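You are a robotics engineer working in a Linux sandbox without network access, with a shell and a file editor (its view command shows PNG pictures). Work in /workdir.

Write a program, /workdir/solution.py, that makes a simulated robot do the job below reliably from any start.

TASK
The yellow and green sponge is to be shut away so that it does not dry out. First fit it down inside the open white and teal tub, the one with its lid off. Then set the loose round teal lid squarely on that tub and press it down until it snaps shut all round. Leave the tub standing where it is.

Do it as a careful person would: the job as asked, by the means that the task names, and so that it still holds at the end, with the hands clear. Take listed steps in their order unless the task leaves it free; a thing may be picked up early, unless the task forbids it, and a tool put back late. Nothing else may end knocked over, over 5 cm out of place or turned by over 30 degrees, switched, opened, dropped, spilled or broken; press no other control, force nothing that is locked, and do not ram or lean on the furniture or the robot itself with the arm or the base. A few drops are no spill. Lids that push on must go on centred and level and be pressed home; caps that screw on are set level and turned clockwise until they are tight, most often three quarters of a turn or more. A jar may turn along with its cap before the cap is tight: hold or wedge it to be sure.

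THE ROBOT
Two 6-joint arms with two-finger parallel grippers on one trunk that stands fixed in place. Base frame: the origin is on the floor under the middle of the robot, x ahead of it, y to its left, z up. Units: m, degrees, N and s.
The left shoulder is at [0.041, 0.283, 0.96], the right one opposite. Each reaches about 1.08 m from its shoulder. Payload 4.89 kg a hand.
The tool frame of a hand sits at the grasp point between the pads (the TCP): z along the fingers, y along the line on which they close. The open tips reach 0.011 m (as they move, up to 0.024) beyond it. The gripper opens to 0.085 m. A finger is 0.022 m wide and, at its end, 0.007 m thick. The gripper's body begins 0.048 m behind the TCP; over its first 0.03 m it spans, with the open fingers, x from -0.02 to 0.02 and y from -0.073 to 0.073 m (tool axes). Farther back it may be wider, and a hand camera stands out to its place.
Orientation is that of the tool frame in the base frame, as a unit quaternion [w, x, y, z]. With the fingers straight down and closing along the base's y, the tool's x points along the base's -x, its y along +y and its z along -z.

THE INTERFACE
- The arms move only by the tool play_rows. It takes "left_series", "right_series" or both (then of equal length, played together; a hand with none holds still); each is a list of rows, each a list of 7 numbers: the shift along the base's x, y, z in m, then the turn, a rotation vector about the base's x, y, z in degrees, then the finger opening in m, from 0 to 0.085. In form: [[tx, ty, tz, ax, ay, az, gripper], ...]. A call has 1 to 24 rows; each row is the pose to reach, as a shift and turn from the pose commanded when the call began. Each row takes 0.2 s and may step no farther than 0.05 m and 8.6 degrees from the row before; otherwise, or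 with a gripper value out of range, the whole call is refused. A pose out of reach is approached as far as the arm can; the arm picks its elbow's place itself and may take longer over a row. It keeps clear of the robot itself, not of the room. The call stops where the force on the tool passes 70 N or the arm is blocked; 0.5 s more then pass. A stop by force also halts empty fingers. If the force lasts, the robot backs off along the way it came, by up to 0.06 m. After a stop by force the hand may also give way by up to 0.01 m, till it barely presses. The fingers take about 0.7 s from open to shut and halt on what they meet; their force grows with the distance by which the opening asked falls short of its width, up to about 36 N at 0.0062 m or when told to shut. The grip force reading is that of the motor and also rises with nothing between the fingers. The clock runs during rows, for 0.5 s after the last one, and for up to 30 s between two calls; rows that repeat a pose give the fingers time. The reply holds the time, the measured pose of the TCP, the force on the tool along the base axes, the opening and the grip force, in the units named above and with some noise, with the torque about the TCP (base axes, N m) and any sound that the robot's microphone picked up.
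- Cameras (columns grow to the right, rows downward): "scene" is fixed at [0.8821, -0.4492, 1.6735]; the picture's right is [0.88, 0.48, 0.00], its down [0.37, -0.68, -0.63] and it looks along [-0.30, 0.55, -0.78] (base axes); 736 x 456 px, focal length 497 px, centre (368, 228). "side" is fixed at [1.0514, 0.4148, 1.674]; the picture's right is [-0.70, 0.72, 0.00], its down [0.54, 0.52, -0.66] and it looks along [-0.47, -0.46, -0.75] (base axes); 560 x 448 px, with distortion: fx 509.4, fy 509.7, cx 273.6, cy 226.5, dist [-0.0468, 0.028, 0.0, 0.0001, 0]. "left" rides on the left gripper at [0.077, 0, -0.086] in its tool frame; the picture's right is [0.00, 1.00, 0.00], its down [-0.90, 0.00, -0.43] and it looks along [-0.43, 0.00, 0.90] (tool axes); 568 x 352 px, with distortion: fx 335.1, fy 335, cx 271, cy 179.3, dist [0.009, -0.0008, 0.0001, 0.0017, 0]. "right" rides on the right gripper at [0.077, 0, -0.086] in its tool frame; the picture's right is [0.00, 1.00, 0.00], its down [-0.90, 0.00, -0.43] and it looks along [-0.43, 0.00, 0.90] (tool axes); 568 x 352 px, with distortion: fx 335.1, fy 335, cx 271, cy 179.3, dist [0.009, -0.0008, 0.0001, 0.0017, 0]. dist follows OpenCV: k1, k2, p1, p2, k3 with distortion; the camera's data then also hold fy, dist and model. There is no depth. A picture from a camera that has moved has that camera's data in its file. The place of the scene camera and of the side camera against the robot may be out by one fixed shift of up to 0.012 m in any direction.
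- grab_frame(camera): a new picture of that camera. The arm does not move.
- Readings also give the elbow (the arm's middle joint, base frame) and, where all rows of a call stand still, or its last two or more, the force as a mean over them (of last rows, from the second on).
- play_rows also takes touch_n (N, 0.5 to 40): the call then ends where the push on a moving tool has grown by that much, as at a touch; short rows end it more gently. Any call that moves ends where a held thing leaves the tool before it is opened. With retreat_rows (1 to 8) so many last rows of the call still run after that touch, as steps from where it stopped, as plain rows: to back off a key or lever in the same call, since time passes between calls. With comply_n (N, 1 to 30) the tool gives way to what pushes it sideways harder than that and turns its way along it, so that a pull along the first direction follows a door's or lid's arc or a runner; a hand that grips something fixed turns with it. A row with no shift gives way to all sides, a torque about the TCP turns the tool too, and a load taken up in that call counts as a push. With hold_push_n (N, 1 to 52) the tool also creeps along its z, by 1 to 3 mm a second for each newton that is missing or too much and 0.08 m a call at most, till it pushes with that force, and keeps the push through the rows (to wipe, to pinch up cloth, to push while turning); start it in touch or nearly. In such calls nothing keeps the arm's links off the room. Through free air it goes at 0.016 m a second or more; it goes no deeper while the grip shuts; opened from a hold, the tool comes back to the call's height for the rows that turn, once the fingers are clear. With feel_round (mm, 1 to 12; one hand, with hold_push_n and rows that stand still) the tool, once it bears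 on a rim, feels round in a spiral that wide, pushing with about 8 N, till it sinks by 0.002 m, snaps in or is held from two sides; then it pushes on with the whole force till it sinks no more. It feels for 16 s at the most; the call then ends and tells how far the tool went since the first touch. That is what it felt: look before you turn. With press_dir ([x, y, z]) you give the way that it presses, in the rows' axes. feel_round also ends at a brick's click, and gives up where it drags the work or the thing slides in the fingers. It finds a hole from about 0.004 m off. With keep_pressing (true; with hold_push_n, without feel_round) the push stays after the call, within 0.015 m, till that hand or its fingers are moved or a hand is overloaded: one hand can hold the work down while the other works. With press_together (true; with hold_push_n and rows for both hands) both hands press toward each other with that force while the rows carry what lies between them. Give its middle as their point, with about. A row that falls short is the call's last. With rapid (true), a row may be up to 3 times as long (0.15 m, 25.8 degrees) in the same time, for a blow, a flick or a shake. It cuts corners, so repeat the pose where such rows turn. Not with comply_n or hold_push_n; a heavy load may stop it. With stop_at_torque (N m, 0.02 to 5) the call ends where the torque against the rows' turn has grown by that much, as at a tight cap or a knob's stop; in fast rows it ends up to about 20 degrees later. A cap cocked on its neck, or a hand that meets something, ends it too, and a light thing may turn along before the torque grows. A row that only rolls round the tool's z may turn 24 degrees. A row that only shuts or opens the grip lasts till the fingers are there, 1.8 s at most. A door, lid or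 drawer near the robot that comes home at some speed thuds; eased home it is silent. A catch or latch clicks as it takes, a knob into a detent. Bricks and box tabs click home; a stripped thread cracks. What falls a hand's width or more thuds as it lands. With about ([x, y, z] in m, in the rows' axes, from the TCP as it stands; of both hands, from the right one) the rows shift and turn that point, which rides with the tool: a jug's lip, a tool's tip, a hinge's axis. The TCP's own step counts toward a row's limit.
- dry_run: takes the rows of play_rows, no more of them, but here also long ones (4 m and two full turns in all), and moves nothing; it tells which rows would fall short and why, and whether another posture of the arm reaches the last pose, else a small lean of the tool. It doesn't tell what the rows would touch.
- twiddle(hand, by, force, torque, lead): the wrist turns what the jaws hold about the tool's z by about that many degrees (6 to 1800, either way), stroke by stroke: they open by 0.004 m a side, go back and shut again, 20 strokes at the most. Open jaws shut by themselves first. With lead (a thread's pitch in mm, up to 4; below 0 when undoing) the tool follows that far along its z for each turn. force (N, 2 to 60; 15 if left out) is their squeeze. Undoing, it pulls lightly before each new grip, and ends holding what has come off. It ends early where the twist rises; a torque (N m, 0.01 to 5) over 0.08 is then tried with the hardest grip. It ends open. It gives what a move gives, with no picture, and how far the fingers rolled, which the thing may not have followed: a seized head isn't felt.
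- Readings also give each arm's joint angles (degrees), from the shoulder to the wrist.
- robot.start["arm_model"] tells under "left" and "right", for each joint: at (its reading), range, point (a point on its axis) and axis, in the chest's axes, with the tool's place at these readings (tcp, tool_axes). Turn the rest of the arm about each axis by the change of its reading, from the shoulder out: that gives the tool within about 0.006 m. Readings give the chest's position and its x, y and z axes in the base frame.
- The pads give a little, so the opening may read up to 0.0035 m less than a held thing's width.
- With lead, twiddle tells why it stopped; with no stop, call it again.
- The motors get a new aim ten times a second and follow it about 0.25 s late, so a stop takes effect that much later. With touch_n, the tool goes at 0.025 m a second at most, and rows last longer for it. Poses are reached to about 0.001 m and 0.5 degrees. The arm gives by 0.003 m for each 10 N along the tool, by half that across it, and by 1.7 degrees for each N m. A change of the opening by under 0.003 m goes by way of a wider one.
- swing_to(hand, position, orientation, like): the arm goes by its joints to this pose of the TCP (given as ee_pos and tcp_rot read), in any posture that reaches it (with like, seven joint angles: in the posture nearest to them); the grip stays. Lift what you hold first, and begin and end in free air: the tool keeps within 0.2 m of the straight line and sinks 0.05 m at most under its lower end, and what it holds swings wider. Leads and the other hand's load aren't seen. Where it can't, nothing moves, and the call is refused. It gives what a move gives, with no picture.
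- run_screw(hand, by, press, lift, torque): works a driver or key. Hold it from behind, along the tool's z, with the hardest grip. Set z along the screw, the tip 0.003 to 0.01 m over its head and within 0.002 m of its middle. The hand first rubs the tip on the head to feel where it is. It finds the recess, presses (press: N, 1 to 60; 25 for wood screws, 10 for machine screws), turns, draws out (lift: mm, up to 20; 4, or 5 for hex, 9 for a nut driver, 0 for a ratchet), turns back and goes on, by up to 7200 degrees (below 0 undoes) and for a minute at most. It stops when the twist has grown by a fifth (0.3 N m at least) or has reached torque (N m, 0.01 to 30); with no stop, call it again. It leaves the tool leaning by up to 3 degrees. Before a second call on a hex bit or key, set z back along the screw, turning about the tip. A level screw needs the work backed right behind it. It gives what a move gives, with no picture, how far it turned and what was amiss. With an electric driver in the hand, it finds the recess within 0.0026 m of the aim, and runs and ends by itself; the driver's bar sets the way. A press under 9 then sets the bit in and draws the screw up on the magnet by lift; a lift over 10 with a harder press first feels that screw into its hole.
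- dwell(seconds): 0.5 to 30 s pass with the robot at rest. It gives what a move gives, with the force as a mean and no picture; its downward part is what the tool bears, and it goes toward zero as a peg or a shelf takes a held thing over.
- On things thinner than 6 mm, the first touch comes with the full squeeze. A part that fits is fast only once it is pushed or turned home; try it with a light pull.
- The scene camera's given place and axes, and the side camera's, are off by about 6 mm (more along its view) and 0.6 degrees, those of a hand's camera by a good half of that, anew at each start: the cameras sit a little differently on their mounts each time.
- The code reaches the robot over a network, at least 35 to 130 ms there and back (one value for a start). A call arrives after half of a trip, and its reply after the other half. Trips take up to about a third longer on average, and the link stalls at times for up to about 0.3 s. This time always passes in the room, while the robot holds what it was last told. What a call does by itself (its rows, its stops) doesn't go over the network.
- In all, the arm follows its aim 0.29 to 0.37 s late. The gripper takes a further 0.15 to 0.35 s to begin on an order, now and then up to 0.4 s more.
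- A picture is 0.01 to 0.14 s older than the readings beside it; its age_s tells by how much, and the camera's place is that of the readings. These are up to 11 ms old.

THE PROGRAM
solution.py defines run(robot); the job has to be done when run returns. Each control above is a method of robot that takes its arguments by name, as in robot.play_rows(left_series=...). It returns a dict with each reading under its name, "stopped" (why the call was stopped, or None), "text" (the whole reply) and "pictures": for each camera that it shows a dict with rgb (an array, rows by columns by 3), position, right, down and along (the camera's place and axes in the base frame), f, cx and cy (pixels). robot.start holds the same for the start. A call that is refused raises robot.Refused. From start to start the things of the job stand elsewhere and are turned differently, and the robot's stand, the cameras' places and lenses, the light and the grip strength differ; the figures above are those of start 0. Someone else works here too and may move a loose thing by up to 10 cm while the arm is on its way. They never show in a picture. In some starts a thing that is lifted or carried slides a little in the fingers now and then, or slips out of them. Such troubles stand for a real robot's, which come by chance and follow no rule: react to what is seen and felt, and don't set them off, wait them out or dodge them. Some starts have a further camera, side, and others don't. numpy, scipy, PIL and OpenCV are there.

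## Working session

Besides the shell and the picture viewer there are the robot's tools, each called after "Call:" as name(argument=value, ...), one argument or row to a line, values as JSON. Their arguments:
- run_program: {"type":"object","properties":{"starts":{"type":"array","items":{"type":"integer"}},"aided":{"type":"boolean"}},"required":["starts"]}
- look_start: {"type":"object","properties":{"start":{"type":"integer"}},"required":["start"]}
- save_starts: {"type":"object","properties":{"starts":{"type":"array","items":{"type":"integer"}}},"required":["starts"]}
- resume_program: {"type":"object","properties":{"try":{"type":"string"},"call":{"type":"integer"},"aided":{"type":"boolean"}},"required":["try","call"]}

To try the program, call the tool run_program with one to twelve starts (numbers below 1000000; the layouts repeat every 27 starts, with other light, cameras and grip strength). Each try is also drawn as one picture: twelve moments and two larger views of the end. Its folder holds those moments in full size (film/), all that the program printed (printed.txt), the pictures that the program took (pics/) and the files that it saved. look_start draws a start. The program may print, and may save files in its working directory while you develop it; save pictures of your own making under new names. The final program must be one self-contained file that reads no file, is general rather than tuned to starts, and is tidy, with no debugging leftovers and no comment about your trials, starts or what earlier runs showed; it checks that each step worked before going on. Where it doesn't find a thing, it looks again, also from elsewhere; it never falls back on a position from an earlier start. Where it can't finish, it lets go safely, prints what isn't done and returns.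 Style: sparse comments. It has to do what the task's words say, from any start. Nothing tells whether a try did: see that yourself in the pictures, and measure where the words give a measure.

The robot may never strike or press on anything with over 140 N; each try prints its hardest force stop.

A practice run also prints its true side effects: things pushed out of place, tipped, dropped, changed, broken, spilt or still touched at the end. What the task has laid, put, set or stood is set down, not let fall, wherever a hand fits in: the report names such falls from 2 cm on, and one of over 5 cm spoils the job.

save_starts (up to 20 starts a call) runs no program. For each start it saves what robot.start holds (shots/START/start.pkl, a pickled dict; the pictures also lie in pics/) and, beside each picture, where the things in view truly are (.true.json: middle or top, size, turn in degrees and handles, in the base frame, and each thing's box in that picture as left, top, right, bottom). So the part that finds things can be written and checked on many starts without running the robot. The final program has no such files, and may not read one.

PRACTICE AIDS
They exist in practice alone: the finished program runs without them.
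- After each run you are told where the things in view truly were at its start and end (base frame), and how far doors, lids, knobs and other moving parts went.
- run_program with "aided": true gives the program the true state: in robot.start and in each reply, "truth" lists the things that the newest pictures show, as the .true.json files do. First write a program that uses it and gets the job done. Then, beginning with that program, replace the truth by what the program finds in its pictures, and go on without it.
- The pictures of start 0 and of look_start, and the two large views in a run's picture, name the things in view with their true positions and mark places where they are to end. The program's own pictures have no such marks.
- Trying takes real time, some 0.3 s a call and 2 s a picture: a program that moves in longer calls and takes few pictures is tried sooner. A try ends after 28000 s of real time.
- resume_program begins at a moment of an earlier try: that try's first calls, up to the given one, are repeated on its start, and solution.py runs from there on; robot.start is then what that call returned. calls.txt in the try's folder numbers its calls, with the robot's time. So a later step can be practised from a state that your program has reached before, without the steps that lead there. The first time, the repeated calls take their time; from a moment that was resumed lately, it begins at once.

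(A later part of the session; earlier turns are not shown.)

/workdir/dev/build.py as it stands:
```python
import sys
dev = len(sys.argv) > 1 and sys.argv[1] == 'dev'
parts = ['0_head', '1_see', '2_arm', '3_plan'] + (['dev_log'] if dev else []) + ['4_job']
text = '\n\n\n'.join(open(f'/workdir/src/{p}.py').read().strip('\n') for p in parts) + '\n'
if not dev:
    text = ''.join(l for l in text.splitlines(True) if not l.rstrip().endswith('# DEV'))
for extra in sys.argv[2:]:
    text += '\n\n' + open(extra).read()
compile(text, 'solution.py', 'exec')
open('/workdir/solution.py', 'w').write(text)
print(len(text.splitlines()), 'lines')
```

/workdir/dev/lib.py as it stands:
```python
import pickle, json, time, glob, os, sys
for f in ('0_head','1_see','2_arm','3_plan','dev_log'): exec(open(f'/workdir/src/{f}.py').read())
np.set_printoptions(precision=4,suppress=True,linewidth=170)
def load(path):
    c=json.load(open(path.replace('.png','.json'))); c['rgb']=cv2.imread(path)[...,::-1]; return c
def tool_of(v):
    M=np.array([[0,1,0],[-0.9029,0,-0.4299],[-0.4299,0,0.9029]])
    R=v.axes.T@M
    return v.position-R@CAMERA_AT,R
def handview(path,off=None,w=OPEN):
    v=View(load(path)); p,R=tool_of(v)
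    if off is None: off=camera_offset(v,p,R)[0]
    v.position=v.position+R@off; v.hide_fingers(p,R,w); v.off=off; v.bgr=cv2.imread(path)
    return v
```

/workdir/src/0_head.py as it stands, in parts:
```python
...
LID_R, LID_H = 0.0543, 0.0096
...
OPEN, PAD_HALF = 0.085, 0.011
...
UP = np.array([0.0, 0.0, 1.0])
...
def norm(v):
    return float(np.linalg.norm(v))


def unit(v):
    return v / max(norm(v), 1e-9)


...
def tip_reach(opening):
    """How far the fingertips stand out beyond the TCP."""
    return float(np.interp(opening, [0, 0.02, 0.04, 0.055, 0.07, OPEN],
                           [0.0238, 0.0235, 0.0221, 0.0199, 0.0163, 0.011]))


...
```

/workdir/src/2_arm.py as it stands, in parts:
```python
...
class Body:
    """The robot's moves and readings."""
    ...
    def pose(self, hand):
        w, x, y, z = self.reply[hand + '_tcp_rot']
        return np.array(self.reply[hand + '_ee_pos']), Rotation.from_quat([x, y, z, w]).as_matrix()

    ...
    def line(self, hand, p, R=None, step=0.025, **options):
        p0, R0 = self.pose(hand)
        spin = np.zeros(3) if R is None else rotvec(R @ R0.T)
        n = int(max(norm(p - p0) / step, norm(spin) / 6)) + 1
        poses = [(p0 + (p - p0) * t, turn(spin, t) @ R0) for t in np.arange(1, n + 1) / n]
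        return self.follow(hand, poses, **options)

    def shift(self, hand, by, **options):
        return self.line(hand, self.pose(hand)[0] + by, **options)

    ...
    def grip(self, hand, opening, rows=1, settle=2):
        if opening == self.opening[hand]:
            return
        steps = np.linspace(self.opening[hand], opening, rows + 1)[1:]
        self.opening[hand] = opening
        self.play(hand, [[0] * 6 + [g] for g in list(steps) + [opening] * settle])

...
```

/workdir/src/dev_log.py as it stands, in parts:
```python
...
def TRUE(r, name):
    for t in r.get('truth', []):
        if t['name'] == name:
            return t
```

```bash
cd /workdir && for s in 9 10 14; do echo "=== $s"; grep -n "INHAND\|^[a-z]\|^  [a-z]" runs/016_start$s/log.txt | sed -e "s/F \[[^]]*\] //" | cut -c1-260 | tail -32; done
```

```text
=== 9
14:  sponge [ 0.8263 -0.2701  0.8739] 96.17220729981058 [0. 0. 1.] 0.914106547832489
15:plan left 17.355236051360315 5.555236051360334 50.0 24.99999999999999 inf
20:  sponge [ 0.8265 -0.2715  0.8739] 96.16589689507401 [0. 0. 1.] 0.929478108882904
24:  #19 42.6 l 6  [0.8221, -0.2296, 0.9267] w 0.0319 6.4  sponge[0.827, -0.276, 0.907] er tub[0.895, 0.02, 0.921] INHAND [15  0 48]
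25:  #20 47.6 r 21  [0.8923, -0.1387, 1.1565] w 0.0851 0.1  sponge[0.827, -0.276, 0.907] er tub[0.895, 0.02, 0.921] INHAND [15  0 48]
26:  #21 52.6 r 21  [0.5001, -0.3601, 1.1917] w 0.0851 0.2  sponge[0.827, -0.276, 0.907] er tub[0.895, 0.02, 0.921] INHAND [15  0 48]
27:  #22 55.0 l 8  [0.7979, -0.212, 1.1226] w 0.0319 5.8  sponge[0.802, -0.258, 1.103] er tub[0.895, 0.02, 0.921] INHAND [15  1 48]
28:  #23 60.5 l 24  [0.9082, 0.0143, 1.0949] w 0.0319 6.0  sponge[0.915, 0.012, 1.044] er tub[0.895, 0.02, 0.921] lid[0.82, 0.25, 0.863] INHAND [15  1 49]
29:  #24 61.8 l 3  [0.9078, 0.0155, 1.0949] w 0.0319 6.7  sponge[0.915, 0.013, 1.044] er tub[0.895, 0.02, 0.921] lid[0.82, 0.25, 0.863] INHAND [15  1 49]
30:  #25 67.5 r 24  [0.8384, -0.0738, 1.0731] w 0.0851 0.1  sponge[0.915, 0.013, 1.044] er tub[0.895, 0.02, 0.921] lid[0.82, 0.25, 0.863] INHAND [15  1 49]
31:  #26 68.8 r 3  [0.8385, -0.0724, 1.0723] w 0.0851 0.1  sponge[0.915, 0.013, 1.044] er tub[0.895, 0.02, 0.921] lid[0.82, 0.25, 0.863] INHAND [15  1 49]
33:  rim [0.8946 0.0186 0.9834] 0.7638888888888888
34:  #28 74.5 l 24 {'touch_n': 4} [0.8985, 0.0165, 0.9801] w 0.0319 6.4  sponge[0.906, 0.014, 0.93] er tub[0.895, 0.02, 0.921] lid[0.82, 0.25, 0.863] INHAND [14  1 49]
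35:  #29 75.6 l 2 {'touch_n': 4} [0.8982, 0.0158, 0.9752] w 0.0319 6.3  sponge[0.905, 0.013, 0.925] er tub[0.895, 0.02, 0.921] lid[0.82, 0.25, 0.863] INHAND [15  0 49]
36:  #30 78.3 l 6  [0.8984, 0.0156, 0.9747] w 0.0673 0.0  sponge[0.9, 0.018, 0.91] er tub[0.895, 0.018, 0.921] lid[0.82, 0.25, 0.863] INHAND [27  3 59]
44:  rim [0.8985 0.0174 0.9834] 0.875
45:mouth 0.001544 0.0
48:  lid [0.8208 0.2506 0.8636] [-0.6984  0.1522] 1.0 1.0
56:edge [0.6801 0.2511 0.8681]
60:table error -0.0001661353376517516 True 0.0 0.0
68:  lid [0.6964 0.2496 0.8638] [-0.2661  0.1533] 1.0 1.0
75:  lid [0.6967 0.2512 0.8635] [ 0.4976 -0.1706] 0.875 0.6805555555555556
79:  #66 162.0 l 13  [0.7069, 0.2491, 1.0408] w 0.0091 21.7  sponge[0.894, 0.022, 0.909] er tub[0.897, 0.017, 0.921] lid[0.767, 0.25, 1.039]2 INHAND [ 0 -2 60]
81:  rim [0.8964 0.0168 0.9833] 0.9444444444444444
82:  #68 165.3 l 12  [0.8255, 0.0516, 1.0379] w 0.0091 22.0  sponge[0.894, 0.022, 0.909] er tub[0.897, 0.017, 0.921] lid[0.879, 0.025, 1.036]2 INHAND [ 0 -2 60]
84:  held lid [-0.0016 -0.0013  0.0598] 1.5847854016299954 [0.8194 0.9167]
85:  unmoved [0.0001 0.0002 0.    ] 0.2361111111111111
86:  #70 167.4 l 3  [0.8253, 0.0526, 1.0241] w 0.0091 22.1  sponge[0.894, 0.022, 0.909] er tub[0.897, 0.017, 0.921] lid[0.879, 0.026, 1.023]2 INHAND [ 0 -1 60]
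87:  #71 171.3 l 16 {'touch_n': 4.5} [0.8244, 0.0529, 0.989] w 0.0091 22.3  sponge[0.894, 0.022, 0.909] er tub[0.897, 0.017, 0.921] lid[0.878, 0.027, 0.988]1 INHAND [ 0 -2 60]
88:  #72 174.0 l 6  [0.8246, 0.0529, 0.9875] w 0.0402 0.1  sponge[0.894, 0.022, 0.909] er tub[0.897, 0.017, 0.921] lid[0.878, 0.027, 0.986]8 INHAND [ 0 -2 59]
91:  lid [0.8776 0.0255 0.9868] [-4.7161  2.4926] 0.9444444444444444 1.0
99:  lid [0.8987 0.0139 0.9855] [-4.267  -1.4915] 0.9861111111111112 1.0
=== 10
62:  rim [ 1.1767 -0.2688  0.9824] 0.5555555555555556
63:  rim [ 1.143  -0.2736  0.9823] 0.5833333333333334
64:  rim [ 1.1859 -0.3673  0.9823] 0.4444444444444444
65:  rim [ 1.1149 -0.0373  0.9823] 0.5
68:  rim [ 1.0697 -0.4451  0.9823] 0.4166666666666667
69:  rim [ 1.1394 -0.4226  0.9824] 0.4722222222222222
70:  rim [ 1.0544 -0.2654  0.9824] 0.6388888888888888
71:  rim [ 1.1222 -0.545   0.9823] 0.3888888888888889
82:  rim [ 1.166  -0.271   0.9823] 0.4583333333333333
83:  rim [ 1.1521 -0.3421  0.9824] 0.5555555555555556
84:  rim [ 1.1638 -0.2437  0.9823] 0.5694444444444444
85:  rim [ 1.157  -0.1669  0.9823] 0.3472222222222222
90:  rim [ 1.0922 -0.0664  0.9824] 0.4027777777777778
91:  rim [ 1.0639 -0.039   0.9824] 0.4166666666666667
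92:  rim [ 1.2022 -0.0866  0.9823] 0.3472222222222222
93:  rim [1.254  0.0072 0.9823] 0.25
97:  rim [0.6336 0.6962 0.9824] 0.125
98:  rim [0.579  0.5701 0.9823] 0.041666666666666664
99:  rim [0.757  0.6865 0.9823] 0.16666666666666666
100:  rim [0.5465 0.6626 0.9823] 0.25
111:  rim [ 1.1855 -0.2751  0.9824] 0.4583333333333333
112:  rim [ 1.1552 -0.3435  0.9824] 0.5555555555555556
113:  rim [ 1.1698 -0.1733  0.9823] 0.3472222222222222
114:  rim [ 1.1645 -0.2454  0.9823] 0.5833333333333334
117:  rim [0.6388 0.7016 0.9823] 0.18055555555555555
118:  rim [0.808  0.6148 0.9824] 0.3472222222222222
119:  rim [0.7204 0.6724 0.9823] 0.2222222222222222
120:  rim [0.5974 0.688  0.9823] 0.1527777777777778
126:  rim [ 1.0892 -0.069   0.9824] 0.4166666666666667
127:  rim [ 1.0527 -0.0575  0.9824] 0.5
128:  rim [1.0807 0.096  0.9824] 0.4861111111111111
129:  rim [ 1.0559 -0.1592  0.9823] 0.375
=== 14
139:  lid [0.8048 0.1493 0.9814] [ 0.1755 -0.0227] 0.1111111111111111 0.08333333333333333
148:  lid [0.7079 0.1599 0.8612] [-0.0121 -0.0022] 0.027777777777777776 0.05555555555555555
149:  lid [0.7728 0.1478 0.8612] [ 0.0781 -0.0178] 0.09722222222222222 0.18055555555555555
154:  lid [0.7696 0.1155 0.8612] [-0.0041 -0.0835] 0.20833333333333334 0.05555555555555555
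155:  lid [0.8013 0.1169 0.8612] [ 0.0712 -0.0225] 0.3888888888888889 0.18055555555555555
156:  lid [0.7962 0.1604 0.8612] [-0.3795 -0.0482] 0.20833333333333334 0.1388888888888889
160:  lid [0.7727 0.1842 0.9814] [-0.1428 -0.123 ] 0.013888888888888888 0.027777777777777776
161:  lid [0.7866 0.135  0.8612] [0.0048 0.0062] 0.05555555555555555 0.2222222222222222
162:  lid [0.7146 0.18   0.8612] [-0.0056 -0.0264] 0.05555555555555555 0.1388888888888889
163:  lid [0.7936 0.15   0.9813] [-0.189   0.0651] 0.027777777777777776 0.1527777777777778
164:  lid [0.7128 0.1388 0.8612] [ 0.0047 -0.005 ] 0.041666666666666664 0.1527777777777778
167:  lid [0.7693 0.1839 0.8612] [0.0059 0.0031] 0.013888888888888888 0.09722222222222222
168:  lid [0.8009 0.1504 0.8612] [-0.0136  0.0186] 0.09722222222222222 0.09722222222222222
169:  lid [0.7195 0.121  0.8612] [-0.0238  0.076 ] 0.125 0.1111111111111111
178:  lid [0.7649 0.1142 0.8612] [0.0712 0.0298] 0.09722222222222222 0.1388888888888889
179:  lid [0.7662 0.0911 0.8612] [0.1137 0.0401] 0.16666666666666666 0.125
180:  lid [0.7597 0.1362 0.8612] [0.0795 0.0068] 0.16666666666666666 0.08333333333333333
181:  lid [0.6964 0.1665 0.9808] [ 2.6165 -1.5095] 0.06944444444444445 0.1111111111111111
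184:  lid [0.821  0.1563 0.9814] [-0.3016  0.1191] 0.027777777777777776 0.08333333333333333
185:  lid [0.7997 0.1428 0.8612] [0.0078 0.0124] 0.125 0.1111111111111111
186:  lid [0.7981 0.0771 0.8612] [-0.0169  0.0109] 0.1527777777777778 0.2222222222222222
187:  lid [0.7947 0.1646 0.9814] [-0.1524  0.1095] 0.06944444444444445 0.1388888888888889
188:  lid [0.7428 0.1105 0.8612] [0.0178 0.0068] 0.1111111111111111 0.027777777777777776
191:  lid [0.7327 0.175  0.8612] [-0.0051  0.0147] 0.027777777777777776 0.041666666666666664
192:  lid [0.8176 0.0539 0.8612] [-0.0708 -0.0989] 0.2916666666666667 0.09722222222222222
193:  lid [0.7661 0.1198 0.8612] [0.1129 0.0047] 0.041666666666666664 0.2638888888888889
194:  lid [0.6876 0.1894 0.9814] [-0.1924  0.1469] 0.06944444444444445 0.1111111111111111
195:  lid [0.7847 0.0664 0.8612] [0.052  0.1948] 0.1527777777777778 0.1388888888888889
200:  lid [0.8289 0.0678 0.8612] [ 0.0004 -0.0014] 0.2361111111111111 0.08333333333333333
201:  lid [0.7419 0.1595 0.8612] [0.0061 0.0796] 0.1388888888888889 0.1388888888888889
202:  lid [0.8408 0.1869 0.8612] [ 0.0246 -0.0068] 0.125 0.027777777777777776
203:  lid [0.761  0.2244 0.8612] [-0.0203 -0.0394] 0.1111111111111111 0.125
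```

```bash
cd /workdir && f(){ sed -n "$2p" runs/016_start$1/log.txt | sed -e "s/F \[[^]]*\] //; s/, /,/g; s/ lid\[0.[78][0-9]*,0.2[0-9]*,0.863\]//" | cut -c1-230; }; echo 9; f 9 88,104; echo 10; f 10 12,46; echo 14; grep -n "INHAND" runs/016_start14/log.txt | tail -3 | cut -c1-40
```

```text
9
  #72 174.0 l 6  [0.8246,0.0529,0.9875] w 0.0402 0.1  sponge[0.894,0.022,0.909] er tub[0.897,0.017,0.921] lid[0.878,0.027,0.986]8 INHAND [ 0 -2 59]
  #73 176.3 l 8  [0.7976,0.0656,0.9876] w 0.0402 0.1  sponge[0.894,0.022,0.909] er tub[0.897,0.017,0.921] lid[0.878,0.027,0.986]8
  #74 look right
  lid [0.8776 0.0255 0.9868] [-4.7161  2.4926] 0.9444444444444444 1.0
  #75 178.4 l 3  [0.7976,0.0656,0.9876] w 0.0 18.3  sponge[0.894,0.022,0.909] er tub[0.897,0.017,0.921] lid[0.878,0.027,0.986]8
  #76 180.1 l 4  [0.7853,0.0697,0.9838] w 0.0 17.9  sponge[0.894,0.022,0.909] er tub[0.897,0.017,0.921] lid[0.878,0.027,0.986]8
  #77 181.8 l 5  [0.7988,0.0633,0.9845] w 0.0 17.6  sponge[0.894,0.022,0.909] er tub[0.897,0.017,0.921] lid[0.878,0.027,0.986]8
  #78 187.4 l 24 {'touch_n': 5} [0.8283,0.0483,0.9857] w 0.0 18.1  sponge[0.9,0.019,0.909] er tub[0.903,0.014,0.921] lid[0.897,0.016,1.003]25
  #79 189.5 l 7  [0.7995,0.0632,0.9834] w 0.0 17.6  sponge[0.9,0.019,0.909] er tub[0.903,0.014,0.921] lid[0.899,0.015,0.986]5
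  #80 191.0 l 4  [0.7859,0.07,0.9843] w 0.0 18.4  sponge[0.9,0.019,0.909] er tub[0.903,0.014,0.921] lid[0.899,0.015,0.986]5
  #81 look right
  lid [0.8987 0.0139 0.9855] [-4.267  -1.4915] 0.9861111111111112 1.0
  #82 193.4 l 3  [0.7859,0.0699,0.9843] w 0.0849 0.0  sponge[0.9,0.019,0.909] er tub[0.903,0.014,0.921] lid[0.899,0.015,0.986]5
  #83 198.8 l 23  [0.4997,0.3593,1.1906] w 0.0849 0.0  sponge[0.9,0.019,0.909] er tub[0.903,0.014,0.921] lid[0.899,0.015,0.986]5
  #84 202.7 l swing  [0.4999,0.3597,1.1899] w 0.0849 0.1  sponge[0.9,0.019,0.909] er tub[0.903,0.014,0.921] lid[0.899,0.015,0.986]5
  #85 208.4 r 24  [0.5009,-0.3594,1.1906] w 0.0851 0.1  sponge[0.9,0.019,0.909] er tub[0.903,0.014,0.921]
  #86 209.6 r 2  [0.501,-0.3592,1.1907] w 0.0851 0.1  sponge[0.9,0.019,0.909] er tub[0.903,0.014,0.921]
10
  #10 23.0 r 15  [0.7875,-0.4697,1.0045] w 0.0849 0.0  sponge[0.866,-0.474,0.874] er tub[0.945,-0.091,0.921]
  #11 look right
  sponge [ 0.8658 -0.474   0.8728] 159.9135233959517 [0. 0. 1.] 0.9390783905982971
plan right 16.339999999999996 0 39.99999999999999 35.0 inf
  #12 28.8 l 24  [0.8701,0.0451,1.0749] w 0.0854 0.1  sponge[0.866,-0.474,0.874] er tub[0.945,-0.091,0.921] lid[0.87,0.15,0.863]
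  #13 30.7 l 6  [0.8689,0.0387,1.0635] w 0.0854 0.1  sponge[0.866,-0.474,0.874] er tub[0.945,-0.091,0.921] lid[0.87,0.15,0.863]
  #14 36.2 r 24  [0.8019,-0.4531,0.9517] w 0.0849 0.1  sponge[0.866,-0.474,0.874] er tub[0.945,-0.091,0.921] lid[0.87,0.15,0.863]
  #15 38.5 r 8  [0.8021,-0.4512,0.9462] w 0.0849 0.0  sponge[0.866,-0.474,0.874] er tub[0.945,-0.091,0.921] lid[0.87,0.15,0.863]
  #16 look right
  sponge [ 0.8692 -0.4756  0.8728] 159.6819043406185 [0. 0. 1.] 0.7361864447593689
  #17 40.4 r 5  [0.8101,-0.4528,0.9151] w 0.0849 0.1  sponge[0.866,-0.474,0.874] er tub[0.945,-0.091,0.921] lid[0.87,0.15,0.863]
  #18 42.9 r 9 {'touch_n': 5} [0.8292,-0.4622,0.8861] w 0.0849 0.0  sponge[0.866,-0.474,0.874] er tub[0.945,-0.091,0.921] lid[0.87,0.15,0.863]
  #19 46.7 r 5  [0.8287,-0.4621,0.8875] w 0.031 9.0  sponge[0.871,-0.477,0.874] er tub[0.945,-0.091,0.921] lid[0.87,0.15,0.863]
  #20 48.5 r 6  [0.8283,-0.4609,0.9258] w 0.032 7.1  sponge[0.87,-0.476,0.905] er tub[0.945,-0.091,0.921] lid[0.87,0.15,0.863] INHAND [-20   0  45]
  #21 50.9 r 8  [0.8293,-0.4629,1.1236] w 0.032 6.3  sponge[0.871,-0.478,1.102] er tub[0.945,-0.091,0.921] lid[0.87,0.15,0.863] INHAND [-20   0  45]
  #22 56.4 r 24  [0.9493,-0.199,1.1075] w 0.032 6.6  sponge[0.965,-0.186,1.063] er tub[0.945,-0.091,0.921] lid[0.87,0.15,0.863] INHAND [-20   1  44]
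  #23 59.7 r 13  [0.9539,-0.0886,1.0909] w 0.032 6.8  sponge[0.963,-0.089,1.043] er tub[0.945,-0.091,0.921] lid[0.87,0.15,0.863] INHAND [-20   1  44]
  #24 look left
  rim [ 0.9452 -0.0935  0.9825] 0.6944444444444444
  #25 65.4 r 24 {'touch_n': 4} [0.9505,-0.093,0.9725] w 0.032 7.1  sponge[0.959,-0.093,0.925] er tub[0.945,-0.091,0.921] lid[0.87,0.15,0.863] INHAND [-21   0  44]
  #26 66.3 r 1 {'touch_n': 4} [0.9504,-0.0929,0.9724] w 0.032 7.3  sponge[0.959,-0.093,0.925] er tub[0.945,-0.091,0.921] lid[0.87,0.15,0.863] INHAND [-20   0  44]
  #27 73.2 r 6  [0.9504,-0.0929,0.972] w 0.0639 0.1  sponge[0.951,-0.095,0.911] er tub[0.946,-0.093,0.921] lid[0.87,0.15,0.863] INHAND [-35   2  50]
  #28 75.2 r 7  [0.9515,-0.0944,1.0111] w 0.0639 0.1  sponge[0.952,-0.096,0.95] er tub[0.947,-0.095,0.96] lid[0.87,0.15,0.863]
  #29 77.5 r 8  [0.9542,-0.09,1.0917] w 0.0639 0.0  sponge[0.955,-0.092,1.03] er tub[0.95,-0.09,1.04] lid[0.87,0.15,0.863]
  #30 84.1 r 3  [0.9544,-0.0903,1.0904] w 0.0643 0.0  sponge[0.955,-0.092,1.029] er tub[0.95,-0.091,1.039] lid[0.87,0.15,0.863]
  #31 86.2 r 7  [0.8632,-0.0796,1.0998] w 0.0643 0.1  sponge[0.862,-0.082,1.039] er tub[0.858,-0.079,1.049]1 lid[0.87,0.15,0.863]
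  #32 look right
  rim [ 0.9376 -0.0941  0.9823] 0.3194444444444444
  rim [ 0.8743 -0.0831  0.9823] 0.5972222222222222
  rim [ 1.0288 -0.0191  0.9824] 0.4166666666666667
  rim [ 1.0131 -0.113   0.9824] 0.2777777777777778
  #33 92.6 l 24  [0.6328,0.2071,1.2372] w 0.0854 0.0  sponge[0.863,-0.082,1.038] er tub[0.858,-0.079,1.048]1 lid[0.87,0.15,0.863]
  #34 94.5 l 6  [0.6005,0.222,1.2509] w 0.0854 0.0  sponge[0.863,-0.082,1.038] er tub[0.858,-0.079,1.049]1 lid[0.87,0.15,0.863]
  #35 100.0 r 24  [0.6529,-0.2048,1.2278] w 0.0643 0.1  sponge[0.683,-0.191,1.176] er tub[0.686,-0.191,1.19]38
  #36 102.5 r 9  [0.5999,-0.2194,1.2498] w 0.0643 0.1  sponge[0.63,-0.217,1.196] er tub[0.633,-0.219,1.21]34
14
80:  #64 150.1 l 3  [0.7403, 0.1032, 1.0
81:  #65 153.9 l 15 {'touch_n': 4.5} [0.
82:  #66 156.8 l 6  [0.7416, 0.1032, 0.9
```

```bash
cd /workdir && f(){ sed -n "$2p" runs/016_start$1/log.txt | sed -e "s/, /,/g; s/sponge\[[^]]*\]//; s/ er tub/tub/" | cut -c1-230; }; echo 14; f 14 74,100; echo; echo releases; for d in runs/016_start*; do echo $d $(grep "^plan" $d/log.txt | tail -1 | awk '{printf "%s cost %.0f grasp %.0f ins %.0f", $2,$3,$5,$6}') $(grep -E " 6  .*w 0.06[0-9]* .*INHAND" $d/log.txt | sed -e 's/.*l 6  \|.*r 6  //; s/F \[[^]]*\]//; s/lid.*//' ) nudges $(grep -c "'touch_n': 5} .* w 0.0 " $d/log.txt); done | cut -c1-200
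```

```text
14
  #61 look right
  rim [0.8121 0.069  0.9815] 0.9722222222222222
  #62 148.2 l 8  [0.7398,0.1022,1.0367] F [-0.5,0.0,-0.4] w 0.0094 41.9  tub[0.812,0.069,0.921] lid[0.794,0.077,1.035]2 INHAND [ 0 -2 60]
  #63 look right
  held lid [-0.0005 -0.0018  0.0601] 2.0835881857985354 [0.875  0.9167]
  unmoved [ 0.     -0.0002  0.    ] 0.375
  #64 150.1 l 3  [0.7403,0.1032,1.0214] F [0.2,0.2,-0.7] w 0.0094 42.0  tub[0.812,0.069,0.921] lid[0.795,0.079,1.02]2 INHAND [ 1 -1 60]
  #65 153.9 l 15 {'touch_n': 4.5} [0.7417,0.1032,0.989] F [-0.4,-0.5,1.4] w 0.0094 42.1 ['stopped in row 15 (left hand): TOUCH'] tub[0.812,0.069,0.921] lid[0.796,0.079,0.988]1 INHAND [ 1 -2 59]
  #66 156.8 l 6  [0.7416,0.1032,0.989] F [-0.2,-0.4,-1.0] w 0.0395 0.1  tub[0.812,0.069,0.921] lid[0.795,0.079,0.986]8 INHAND [ 0 -4 59]
  #67 159.1 l 8  [0.7147,0.1161,0.989] F [0.2,1.7,-0.9] w 0.0395 0.0  tub[0.812,0.069,0.921] lid[0.795,0.079,0.986]8
  #68 look right
  lid [0.7954 0.0787 0.9852] [-5.25    2.5875] 0.9166666666666666 1.0
  #69 161.2 l 3  [0.7148,0.1161,0.989] F [0.4,0.4,-0.3] w 0.0 33.8  tub[0.812,0.069,0.921] lid[0.795,0.079,0.986]8
  #70 162.7 l 4  [0.705,0.1287,0.9822] F [-0.1,-0.6,-0.7] w 0.0 33.3  tub[0.812,0.069,0.921] lid[0.795,0.079,0.986]8
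  #71 164.5 l 5  [0.7204,0.1205,0.9832] F [0.3,0.1,0.8] w 0.0 33.8  tub[0.812,0.069,0.921] lid[0.795,0.079,0.986]8
  #72 169.6 l 22 {'touch_n': 5} [0.7451,0.1057,0.9824] F [-0.2,1.5,0.3] w 0.0 33.1  tub[0.818,0.066,0.921] lid[0.798,0.084,1.018]56
  #73 171.5 l 6  [0.7204,0.1198,0.9824] F [0.6,0.0,0.2] w 0.0 33.9  tub[0.818,0.066,0.921] lid[0.751,0.135,0.914]90
  #74 173.0 l 4  [0.7065,0.1289,0.9818] F [0.4,0.4,-0.3] w 0.0 33.3  tub[0.818,0.066,0.921] lid[0.751,0.148,0.914]90
  #75 look right
  lid [0.8101 0.0758 0.9824] [-0.3079  0.323 ] 0.027777777777777776 0.2361111111111111
  lid [0.7765 0.2    0.8612] [-0.0004 -0.0221] 0.19444444444444445 0.013888888888888888
  lid [0.7127 0.1638 0.8612] [ 0.0038 -0.0096] 0.06944444444444445 0.2222222222222222
  lid [0.7202 0.1128 0.9813] [ 0.7018 -0.4323] 0.19444444444444445 0.1527777777777778
  lid [0.7883 0.1216 0.8612] [-0.0135 -0.0145] 0.05555555555555555 0.20833333333333334
  #76 177.5 r 15  [0.7431,0.0243,1.0981] F [0.5,1.0,-0.6] w 0.085 0.0  tub[0.818,0.066,0.921] lid[0.751,0.148,0.914]90
  #77 look right
  lid [0.8051 0.0721 0.9824] [ 0.0677 -0.5488] 0.0 0.25

releases
runs/016_start10 right cost 16 grasp 40 ins 35 [0.9504, -0.0929, 0.972] w 0.0639 0.1 sponge[0.951, -0.095, 0.911] er tub[0.946, -0.093, 0.921] nudges 0
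runs/016_start11 left cost 12 grasp 50 ins 25 [0.8458, 0.0452, 0.9736] w 0.0669 0.0 sponge[0.845, 0.045, 0.933] er tub[0.841, 0.048, 0.921] nudges 2
runs/016_start12 right cost 12 grasp 50 ins 25 [0.7071, 0.1098, 0.9738] w 0.0677 0.0 sponge[0.704, 0.11, 0.91] er tub[0.704, 0.107, 0.921] nudges 0
runs/016_start13 right cost 12 grasp 50 ins 25 [0.7291, 0.0579, 0.9725] w 0.0679 0.1 sponge[0.727, 0.057, 0.933] er tub[0.724, 0.055, 0.921] nudges 1
runs/016_start14 right cost 12 grasp 50 ins 25 [0.813, 0.069, 0.9715] w 0.0679 0.1 sponge[0.813, 0.07, 0.929] er tub[0.809, 0.067, 0.921] nudges 1
runs/016_start15 right cost 12 grasp 60 ins 15 [0.7811, 0.0301, 0.9758] w 0.0672 0.0 sponge[0.771, 0.026, 0.91] er tub[0.78, 0.029, 0.921] nudges 1
runs/016_start16 right cost 12 grasp 50 ins 25 [0.852, 0.0666, 0.9732] w 0.068 0.1 sponge[0.85, 0.068, 0.91] er tub[0.848, 0.065, 0.921] nudges 2
runs/016_start17 right cost 12 grasp 50 ins 25 [0.7719, -0.1687, 0.9728] w 0.0673 0.0 sponge[0.772, -0.17, 0.91] er tub[0.768, -0.17, 0.921] nudges 1
runs/016_start18 right cost 12 grasp 50 ins 25 [0.8343, 0.0943, 0.9722] w 0.0674 0.1 sponge[0.826, 0.088, 0.91] er tub[0.831, 0.092, 0.921] nudges 2
runs/016_start7 right cost 17 grasp 50 ins 25 [0.7803, 0.0865, 0.9728] w 0.0679 0.0 sponge[0.78, 0.086, 0.931] er tub[0.776, 0.083, 0.921] nudges 3
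runs/016_start8 right cost 12 grasp 50 ins 25 [0.8997, -0.0357, 0.9722] w 0.0683 0.1 sponge[0.892, -0.039, 0.909] er tub[0.896, -0.038, 0.921] nudges 1
runs/016_start9 left cost 17 grasp 50 ins 25 [0.8984, 0.0156, 0.9747] w 0.0673 0.0 sponge[0.9, 0.018, 0.91] er tub[0.895, 0.018, 0.921] nudges 1
```

```bash
cd /workdir && cat > dev/ex.py <<'E'
def mini(robot, left=0.0, right=OPEN):
    b = Body.__new__(Body)
    b.robot, b.reply = robot, robot.start
    b.opening = {'left': left, 'right': right}
    def st(tag, hand='left'):
        r = b.reply
        t, u = TRUE(r, 'lid'), TRUE(r, 'stain powder tub')
        off = np.round((np.array(t['centre']) - u['centre']) * 1000)[:2] if t and u else None
        print(tag, r[hand + '_ee_pos'], r[hand + '_contact_force'], 'off', off, t and (t['centre'][2], t.get('tilt')), u and u['centre'][:2], 'stop' if r['stopped'] else '')
    return b, st
E
cat > dev/e6.py <<'E'
def run(robot):
    b, st = mini(robot)
    st('start')
    p0, R = b.pose('left')
    p1 = np.array([0.7451, 0.1057, 0.9824])
    for t in np.linspace(0.3, 1, 9):
        b.line('left', p0 + (p1 - p0) * t, step=0.0015, settle=0); st('push')
        if 0.6 < t: robot.grab_frame(camera='left')
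E
python3 dev/build.py dev dev/ex.py dev/e6.py
```

```text
1414 lines
```

Call:
resume_program(
  try="016_start14",
  call=71,
  aided=true,
)

```text
start 14: the program ran to its end; ended at 176 s after 14 calls; force stops 0; side effects: powder tub1/cap is still touched; picture: runs/017_start14/film.png
truly, at the start (base frame, m): sponge middle [0.847, -0.164, 0.874]; stain powder tub middle [0.808, 0.068, 0.921], turned 46.0 degrees
truly, at the end (base frame, m): sponge middle [0.815, 0.065, 0.909]; stain powder tub middle [0.817, 0.066, 0.921], turned 45.0 degrees; lid middle [0.811, 0.071, 1.006], turned -116.0 degrees; brown wax tin's lid middle [1.07, 0.12, 0.878], turned -90.0 degrees; brown wax tin middle [1.07, 0.12, 0.869], turned -90.0 degrees; left brown Gresparo loafer middle [1.18, -0.005, 0.9], turned 0.0 degrees; polishing brush middle [1.13, 0.212, 0.877], turned 8.0 degrees
truly, parts that move: top drawer slides from 0 (shut) to 440 (open) mm: 0 at the start, 0 to 0 on the way, 0 at the end; second drawer slides from 0 (shut) to 440 (open) mm: 0 at the start, 0 to 0 on the way, 0 at the end; right cupboard door turns from 0 (shut) to 95 (open) degrees: 0 at the start, 0 to 0 on the way, 0 at the end
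start [0.7204, 0.1202, 0.9831] [0.2, 0.0, -0.1] off [-17.  10.] (0.986, 8) [0.812, 0.069] 
push [0.7275, 0.116, 0.9827] [-0.8, -0.1, 0.5] off [-14.   9.] (0.987, 9) [0.812, 0.069] 
push [0.7295, 0.1143, 0.9829] [0.0, 0.3, 0.0] off [-12.  10.] (0.988, 10) [0.812, 0.069] 
push [0.7322, 0.1136, 0.9823] [0.2, 0.6, 0.0] off [-10.   9.] (0.991, 14) [0.812, 0.069] 
push [0.7341, 0.1125, 0.9834] [0.3, 1.0, 0.8] off [-7.  8.] (0.989, 11) [0.812, 0.069] 
push [0.7369, 0.1104, 0.9825] [-0.6, 0.9, 0.2] off [-5. 10.] (0.997, 20) [0.812, 0.069] 
push [0.7387, 0.1096, 0.9815] [-1.1, 0.7, 0.1] off [-6. 10.] (1.004, 30) [0.812, 0.069] 
push [0.7409, 0.1087, 0.9831] [-2.1, 0.8, 0.5] off [-4.  5.] (1.003, 26) [0.812, 0.069] 
push [0.7427, 0.1061, 0.9833] [-2.8, 1.3, 2.1] off [-4.  4.] (1.003, 25) [0.814, 0.067] 
push [0.745, 0.1062, 0.9824] [-2.2, 0.8, 3.0] off [-6.  5.] (1.006, 29) [0.817, 0.066]
```

```bash
cd /workdir && python3 - <<'E'
import cv2,glob,numpy as np
fs=sorted(glob.glob('runs/017_start14/pics/*_left.png'))
print(fs)
ims=[cv2.resize(cv2.rotate(cv2.imread(f)[40:352,170:370],cv2.ROTATE_90_COUNTERCLOCKWISE),None,fx=2.2,fy=2.2,interpolation=cv2.INTER_CUBIC) for f in (fs[0],fs[1],fs[-2],fs[-1])]
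ims=[np.clip((i/255.)**0.6*255,0,255).astype(np.uint8) for i in ims]
cv2.imwrite('pics/m1.png',np.vstack([np.hstack(ims[:2]),np.hstack(ims[2:])]))
E
```

```text
['runs/017_start14/pics/101_left.png', 'runs/017_start14/pics/103_left.png', 'runs/017_start14/pics/105_left.png', 'runs/017_start14/pics/107_left.png', 'runs/017_start14/pics/109_left.png']
```

View /workdir/pics/m1.png

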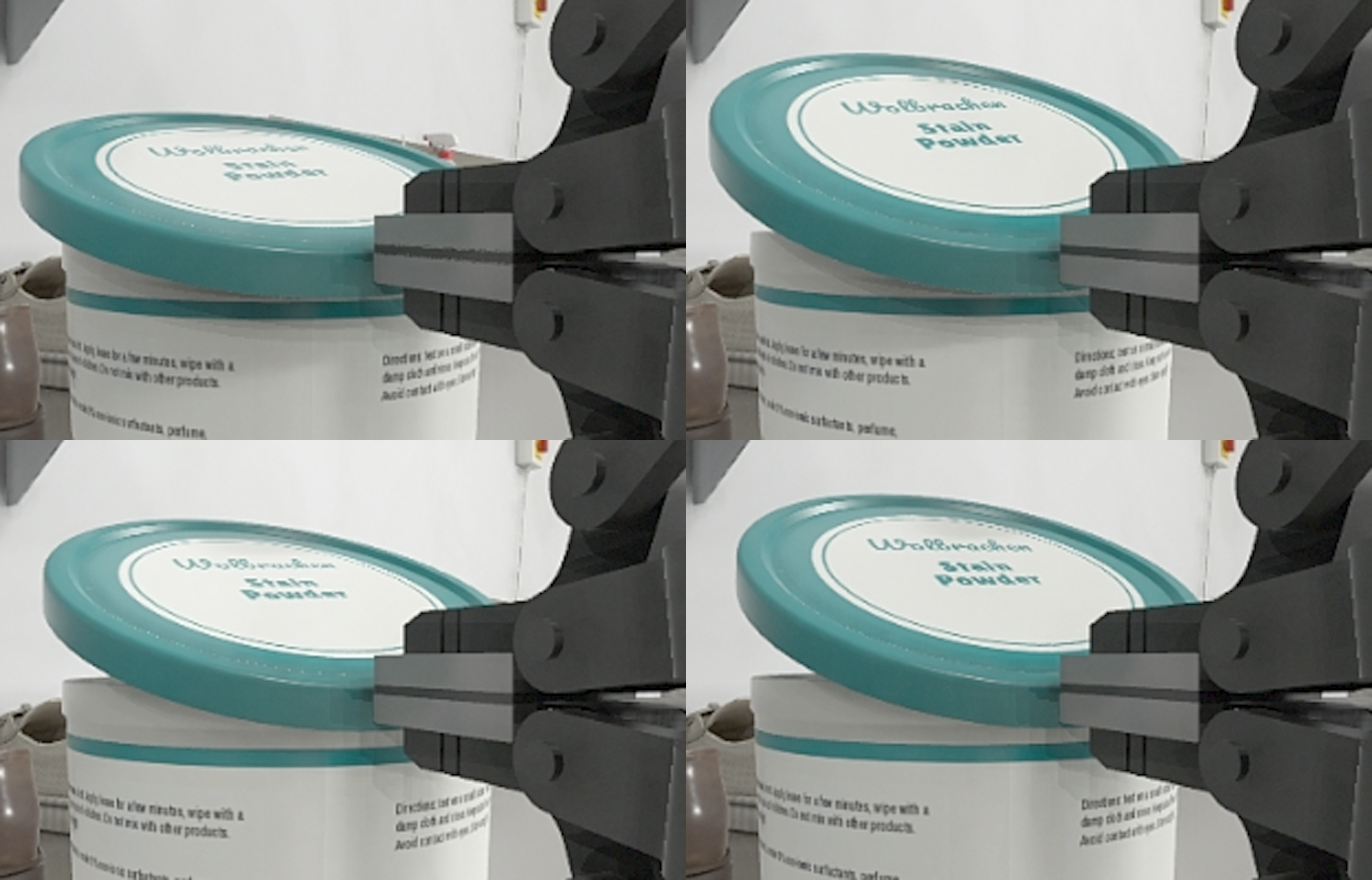

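```bash
cd /workdir && cat > dev/e6.py <<'E'
def run(robot):
    b, st = mini(robot)
    st('start')
    tub = np.array([0.812, 0.069, 0.983])
    way = unit(np.array([0.017, -0.010, 0]))
    w = 0.06
    R = np.c_[UP, np.cross(way, UP), way]
    end = tub - way * (np.sqrt(LID_R ** 2 - (w / 2) ** 2) + tip_reach(w) - 0.002) + UP * 0.003
    start = end - way * 0.028 - UP * 0.004
    b.shift('left', -way * 0.02)
    b.grip('left', w)
    b.line('left', start - way * 0.015, R); st('rolled')
    b.line('left', start, R, step=0.005)
    for t in np.linspace(0.2, 1, 9):
        b.line('left', start + (end - start) * t, step=0.0015, settle=0); st('push')
    robot.grab_frame(camera='left'); robot.grab_frame(camera='right')
    b.line('left', start + UP * 0.004, step=0.005); st('back')
E
python3 dev/build.py dev dev/ex.py dev/e6.py
```

```text
1423 lines
```

Call:
resume_program(
  try="016_start14",
  call=71,
  aided=true,
)

```text
start 14: the program ran to its end; ended at 187 s after 16 calls; force stops 0; side effects: none; picture: runs/018_start14/film.png
truly, at the start (base frame, m): sponge middle [0.847, -0.164, 0.874]; stain powder tub middle [0.808, 0.068, 0.921], turned 46.0 degrees
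truly, at the end (base frame, m): stain powder tub middle [0.813, 0.069, 0.921], turned 45.0 degrees; lid middle [0.813, 0.068, 0.983], turned -116.0 degrees; brown wax tin's lid middle [1.07, 0.12, 0.878], turned -90.0 degrees; brown wax tin middle [1.07, 0.12, 0.869], turned -90.0 degrees; left brown Gresparo loafer middle [1.18, -0.005, 0.9], turned 0.0 degrees; polishing brush middle [1.13, 0.212, 0.877], turned 8.0 degrees
start [0.7204, 0.1202, 0.9831] [0.2, 0.0, -0.1] off [-17.  10.] (0.986, 8) [0.812, 0.069] 
rolled [0.7215, 0.1226, 0.9822] [0.3, -0.6, -0.2] off [-17.  10.] (0.986, 8) [0.812, 0.069] 
push [0.7394, 0.1128, 0.9826] [-0.3, -0.8, -0.5] off [-17.  10.] (0.986, 8) [0.812, 0.069] 
push [0.7424, 0.1099, 0.9837] [0.3, -0.6, -0.3] off [-14.   9.] (0.986, 7) [0.812, 0.069] 
push [0.7439, 0.1091, 0.9838] [0.9, -0.7, 0.6] off [-13.   8.] (0.986, 7) [0.812, 0.069] 
push [0.7453, 0.1073, 0.9838] [-0.9, 0.0, 0.0] off [-11.   6.] (0.986, 7) [0.812, 0.069] 
push [0.7497, 0.106, 0.9838] [-0.3, -0.3, 0.1] off [-7.  4.] (0.986, 6) [0.812, 0.069] 
push [0.7518, 0.1051, 0.9848] [-0.4, 0.0, -0.2] off [-5.  4.] (0.986, 6) [0.812, 0.069] 
push [0.7533, 0.1029, 0.9849] [-0.9, 1.7, 0.4] off [-4.  2.] (0.986, 6) [0.812, 0.069] 
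push [0.7561, 0.1017, 0.9859] [0.0, 0.3, -0.3] off [0. 0.] (0.983, 0) [0.812, 0.069] 
push [0.7583, 0.1007, 0.9859] [-2.6, 1.1, 1.0] off [ 0. -1.] (0.983, 0) [0.813, 0.069] 
back [0.7354, 0.1139, 0.9859] [-0.3, 0.3, -1.1] off [ 0. -1.] (0.983, 0) [0.813, 0.069]
```

```bash
cd /workdir && for s in 7 11 13 14 18; do echo $s; grep -B1 -A2 -E " 6  .*w 0.06[0-9]* .*INHAND" runs/016_start$s/log.txt | sed -e 's/, /,/g; s/ lid\[[^]]*\]//; s/ er tub/tub/' | cut -c1-170; done; echo; for d in runs/016_start*; do echo $d $(grep -o "INHAND.*" $d/log.txt | uniq | tr -d ' ' >/dev/null; grep -o "INHAND.*" $d/log.txt | sed 's/INHAND//; s/\[ */[/; s/  */,/g; s/^,//' | uniq | tr -d '\n'); done | cut -c1-220
```

```text
7
  #25 60.1 r 2 {'touch_n': 4} [0.7802,0.0865,0.9736] F [0.2,-0.3,1.1] w 0.032 6.7  sponge[0.784,0.089,0.924]tub[0.776,0.083,0.921] INHAND [17  0 47]
  #26 62.9 r 6  [0.7803,0.0865,0.9728] F [-1.7,-0.5,-1.5] w 0.0679 0.0  sponge[0.78,0.086,0.931]tub[0.776,0.083,0.921] INHAND [18  0 38]
  #27 65.0 r 7  [0.7805,0.0846,1.0136] F [0.4,-0.2,0.7] w 0.0681 0.1  sponge[0.779,0.084,0.91]tub[0.779,0.085,0.921]
  #28 67.2 r 8  [0.787,0.0905,1.0946] F [0.4,-0.4,-0.1] w 0.0681 0.3  sponge[0.779,0.084,0.91]tub[0.779,0.085,0.921]
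11
  #34 97.5 l 1 {'touch_n': 4} [0.8457,0.0452,0.9743] F [-0.2,-0.4,-0.3] w 0.0336 6.8  sponge[0.85,0.043,0.926]tub[0.841,0.048,0.921] INHAND [16  0 46]
  #35 100.6 l 6  [0.8458,0.0452,0.9736] F [-0.5,0.2,-1.5] w 0.0669 0.0  sponge[0.845,0.045,0.933]tub[0.841,0.048,0.921] INHAND [18 -1 37]
  #36 102.8 l 7  [0.8451,0.0458,1.0135] F [0.7,-0.6,-0.8] w 0.068 0.1  sponge[0.839,0.045,0.909]tub[0.844,0.047,0.921]
  #37 105.1 l 8  [0.8502,0.0425,1.0927] F [0.4,0.5,0.9] w 0.068 0.0  sponge[0.839,0.045,0.909]tub[0.844,0.047,0.921]
13
  #25 59.5 r 2 {'touch_n': 4} [0.729,0.0578,0.9733] F [-0.3,-0.6,0.0] w 0.0327 7.4  sponge[0.732,0.06,0.925]tub[0.723,0.055,0.921] INHAND [17  0 45]
  #26 63.2 r 6  [0.7291,0.0579,0.9725] F [-0.3,-0.5,-3.1] w 0.0679 0.1  sponge[0.727,0.057,0.933]tub[0.724,0.055,0.921] INHAND [19  1 35]
  #27 65.3 r 7  [0.7291,0.0583,1.014] F [0.2,0.1,-0.4] w 0.0689 0.0  sponge[0.732,0.063,0.909]tub[0.726,0.056,0.921]
  #28 67.7 r 8  [0.7322,0.0612,1.0921] F [0.2,-0.3,-0.2] w 0.0689 0.1  sponge[0.732,0.063,0.909]tub[0.726,0.056,0.921]
14
  #24 58.1 r 1 {'touch_n': 4} [0.8134,0.0689,0.9724] F [0.0,0.5,0.4] w 0.0326 7.3  sponge[0.817,0.072,0.924]tub[0.808,0.068,0.921] INHAND [16  1 46]
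  #25 60.6 r 6  [0.813,0.069,0.9715] F [-1.6,0.0,-1.9] w 0.0679 0.1  sponge[0.813,0.07,0.929]tub[0.809,0.067,0.921] INHAND [17  1 39]
  #26 62.7 r 7  [0.8137,0.0688,1.0121] F [0.0,0.5,0.0] w 0.0682 0.0  sponge[0.81,0.067,0.909]tub[0.812,0.069,0.921]
  #27 65.1 r 8  [0.8179,0.073,1.0931] F [-0.9,-0.1,-0.7] w 0.0682 0.2  sponge[0.81,0.067,0.909]tub[0.812,0.069,0.921]
18
  #25 61.4 r 2 {'touch_n': 4} [0.8345,0.0933,0.9731] F [0.5,0.1,0.5] w 0.0329 6.6  sponge[0.837,0.095,0.923]tub[0.83,0.093,0.921] INHAND [18  0 47]
  #26 64.4 r 6  [0.8343,0.0943,0.9722] F [0.2,1.6,-1.7] w 0.0674 0.1  sponge[0.826,0.088,0.91]tub[0.831,0.092,0.921] INHAND [35 -1 52]
  #27 66.5 r 7  [0.8346,0.0942,1.0127] F [-0.1,0.7,0.1] w 0.0689 0.1  sponge[0.828,0.088,0.909]tub[0.834,0.092,0.921]
  #28 68.9 r 8  [0.8378,0.0977,1.0933] F [0.4,0.3,-0.5] w 0.0689 0.2  sponge[0.828,0.088,0.909]tub[0.834,0.092,0.921]

runs/016_start10 [-20,0,45][-20,1,44][-21,0,44][-20,0,44][-35,2,50]
runs/016_start11 [16,0,45][15,0,46][15,0,45][17,-1,45][16,-1,45][16,0,45][16,0,46][18,-1,37][-1,-2,58][0,-1,59][-1,-2,59][0,-1,59][-1,-1,58]
runs/016_start12 [16,1,47][18,1,46][17,1,47][29,2,57][0,-1,58][0,-2,57]
runs/016_start13 [17,0,46][17,1,45][17,1,46][17,0,45][19,1,35][0,-2,58][-1,-1,59][0,-1,58][0,-1,59][-1,-3,58]
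runs/016_start14 [16,0,46][16,1,45][16,1,46][17,1,39][1,-2,59][0,-2,60][1,-1,60][1,-2,59][0,-4,59]
runs/016_start15 [12,-1,50][12,0,49][13,1,50][13,0,50][13,1,50][27,2,61][0,-17,58][0,-18,58][0,-2,62][0,-4,61]
runs/016_start16 [16,0,46][17,0,46][16,1,47][28,3,57][0,-17,56][0,-17,55][0,-16,55][0,-2,60][0,-2,59]
runs/016_start17 [15,0,48][15,1,48][15,-1,47][27,-2,57][-1,-1,59][-2,-2,59][-2,-3,59][-1,-2,59][-1,-3,59][-1,-2,58][-1,-2,59]
runs/016_start18 [17,0,47][18,-1,47][17,-1,47][18,-1,47][18,0,47][35,-1,52][-1,-2,60][0,-1,60][0,-3,60]
runs/016_start7 [15,0,47][16,0,47][17,0,47][18,0,38][1,-1,58][0,-2,58][0,-2,57][1,-2,57][0,-4,57]
runs/016_start8 [17,1,47][16,0,49][17,0,48][17,1,48][34,0,54][-2,-1,56][-2,-1,57][-1,-2,57][-2,-2,57][-2,-4,56]
runs/016_start9 [15,0,48][15,1,48][15,1,49][14,1,49][15,0,49][27,3,59][0,-2,60][0,-1,60][0,-2,60][0,-2,59]
```

```bash
cd /workdir && cat dev/t4.py | head -40; python3 - <<'E'
import re,glob
import numpy as np
for d in sorted(glob.glob('/workdir/runs/016_start*')+glob.glob('/workdir/runs/010_start*')):
    last={}
    f=d+'/log.txt'
    try: L=open(f).read().splitlines()
    except: L=open(d+'/printed.txt').read().splitlines()
    out=[]
    for l in L:
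        m=re.match(r'  #(\d+)',l)
        for n,c in re.findall(r'(sponge|tub|lid)(\[[^]]*\])',l):
            c=np.array(eval(c))
            if n in last and np.linalg.norm(c-last[n])>0.012 and 'INHAND' not in l and m: out.append((m.group(1),n,np.round(c-last[n],3).tolist(),l.split()[2:4]))
            last[n]=c
    print(d[-11:],[o for o in out if o[1]!='lid' and abs(o[2][2])<0.005 or abs(o[2][1])>0.02 and abs(o[2][2])<0.004][:4])
E
```

```text
exec(open('dev/lib.py').read())
EDGE=[.68,.695,.73,.725,.675,.675,.755,.69,.69,.665,.74,.73,.615,.615,.75,.635,.64,.62,.635,.675,.68,.7,.675,.685,.665,.615,.66]
class Rb: pass
for s in range(27):
    rb=Rb(); rb.start=pickle.load(open(f'shots/{s}/start.pkl','rb'))
    th={t['name']:t for t in json.load(open(f'shots/{s}/pics/000_scene.true.json'))['things']}
    b=Body(rb); P=Planner(b); P.table=0.858; P.edge_point=np.array([EDGE[s],0,0.858]); P.inward=np.array([1.,0,0])
    P.tub=np.r_[th['stain powder tub']['centre'][:2],0.983]
    lid=spot_lid([b.view(c,rb.start) for c in rb.start['pictures']],0.863)[0][1]
    c=np.array(th['sponge']['corners']); e=[flat(c[1]-c[0]),flat(c[2]-c[1])]; u=max(e,key=norm)
    fr=turn(UP,bearing(u)); t0=time.time(); c=np.array(th['sponge']['centre'])
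    g,i,k=P.sponge_move(c,fr)
    bp=P.better_place(g,c,fr)[2] if k>25 else None
    w=len(P.viewpoints(OTHER[g['hand']],P.tub,0.27,[g['q'],*i['qs']])) if i else None
    pl=P.pull('left',lid); pn=pl and P.pinch('left',pl['goal']); R,q=P.laying('left'); w2=len(P.viewpoints('right',P.tub,0.27,[q]))
    h,Rp,qp=P.pressing(0.04)
    print(s,g['hand'][0],'%.0f'%k,'tp %.0f'%slant(-g['R'][:,2]),'ti',i and round(slant(-i['R'][:,2])),bp,w,'| pull',pl and (round(slant(-pl['R'][:,2])),round(bearing(pl['back']))),pn and (round(bearing(pn['R'][:,2])),pn['q'].round()),'lay',round(bearing(R[:,2])),w2,'press',h,round(slant(-Rp[:,2])),round(time.time()-t0,1))
print([P.lookout(h,k) for h in HANDS for k in range(3)],[P.home(h,f) for h in HANDS for f in (0,1)])
/010_start1 [('21', 'sponge', [-0.004, 0.017, 0.0], ['r', '7'])]
/010_start2 [('45', 'lid', [-0.122, -0.035, 0.0], ['l', '16']), ('64', 'sponge', [0.053, -0.061, 0.0], ['l', '7']), ('64', 'tub', [0.056, -0.062, 0.0], ['l', '7'])]
/010_start3 []
/010_start4 [('21', 'sponge', [-0.152, -0.001, 0.001], ['r', '10']), ('36', 'sponge', [0.0, 0.013, -0.003], ['r', '6'])]
/010_start5 []
/010_start6 []
016_start10 []
016_start11 []
016_start12 [('45', 'lid', [-0.123, 0.034, 0.0], ['l', '16'])]
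016_start13 []
016_start14 []
016_start15 []
016_start16 []
016_start17 []
016_start18 []
/016_start7 []
/016_start8 []
/016_start9 []
```

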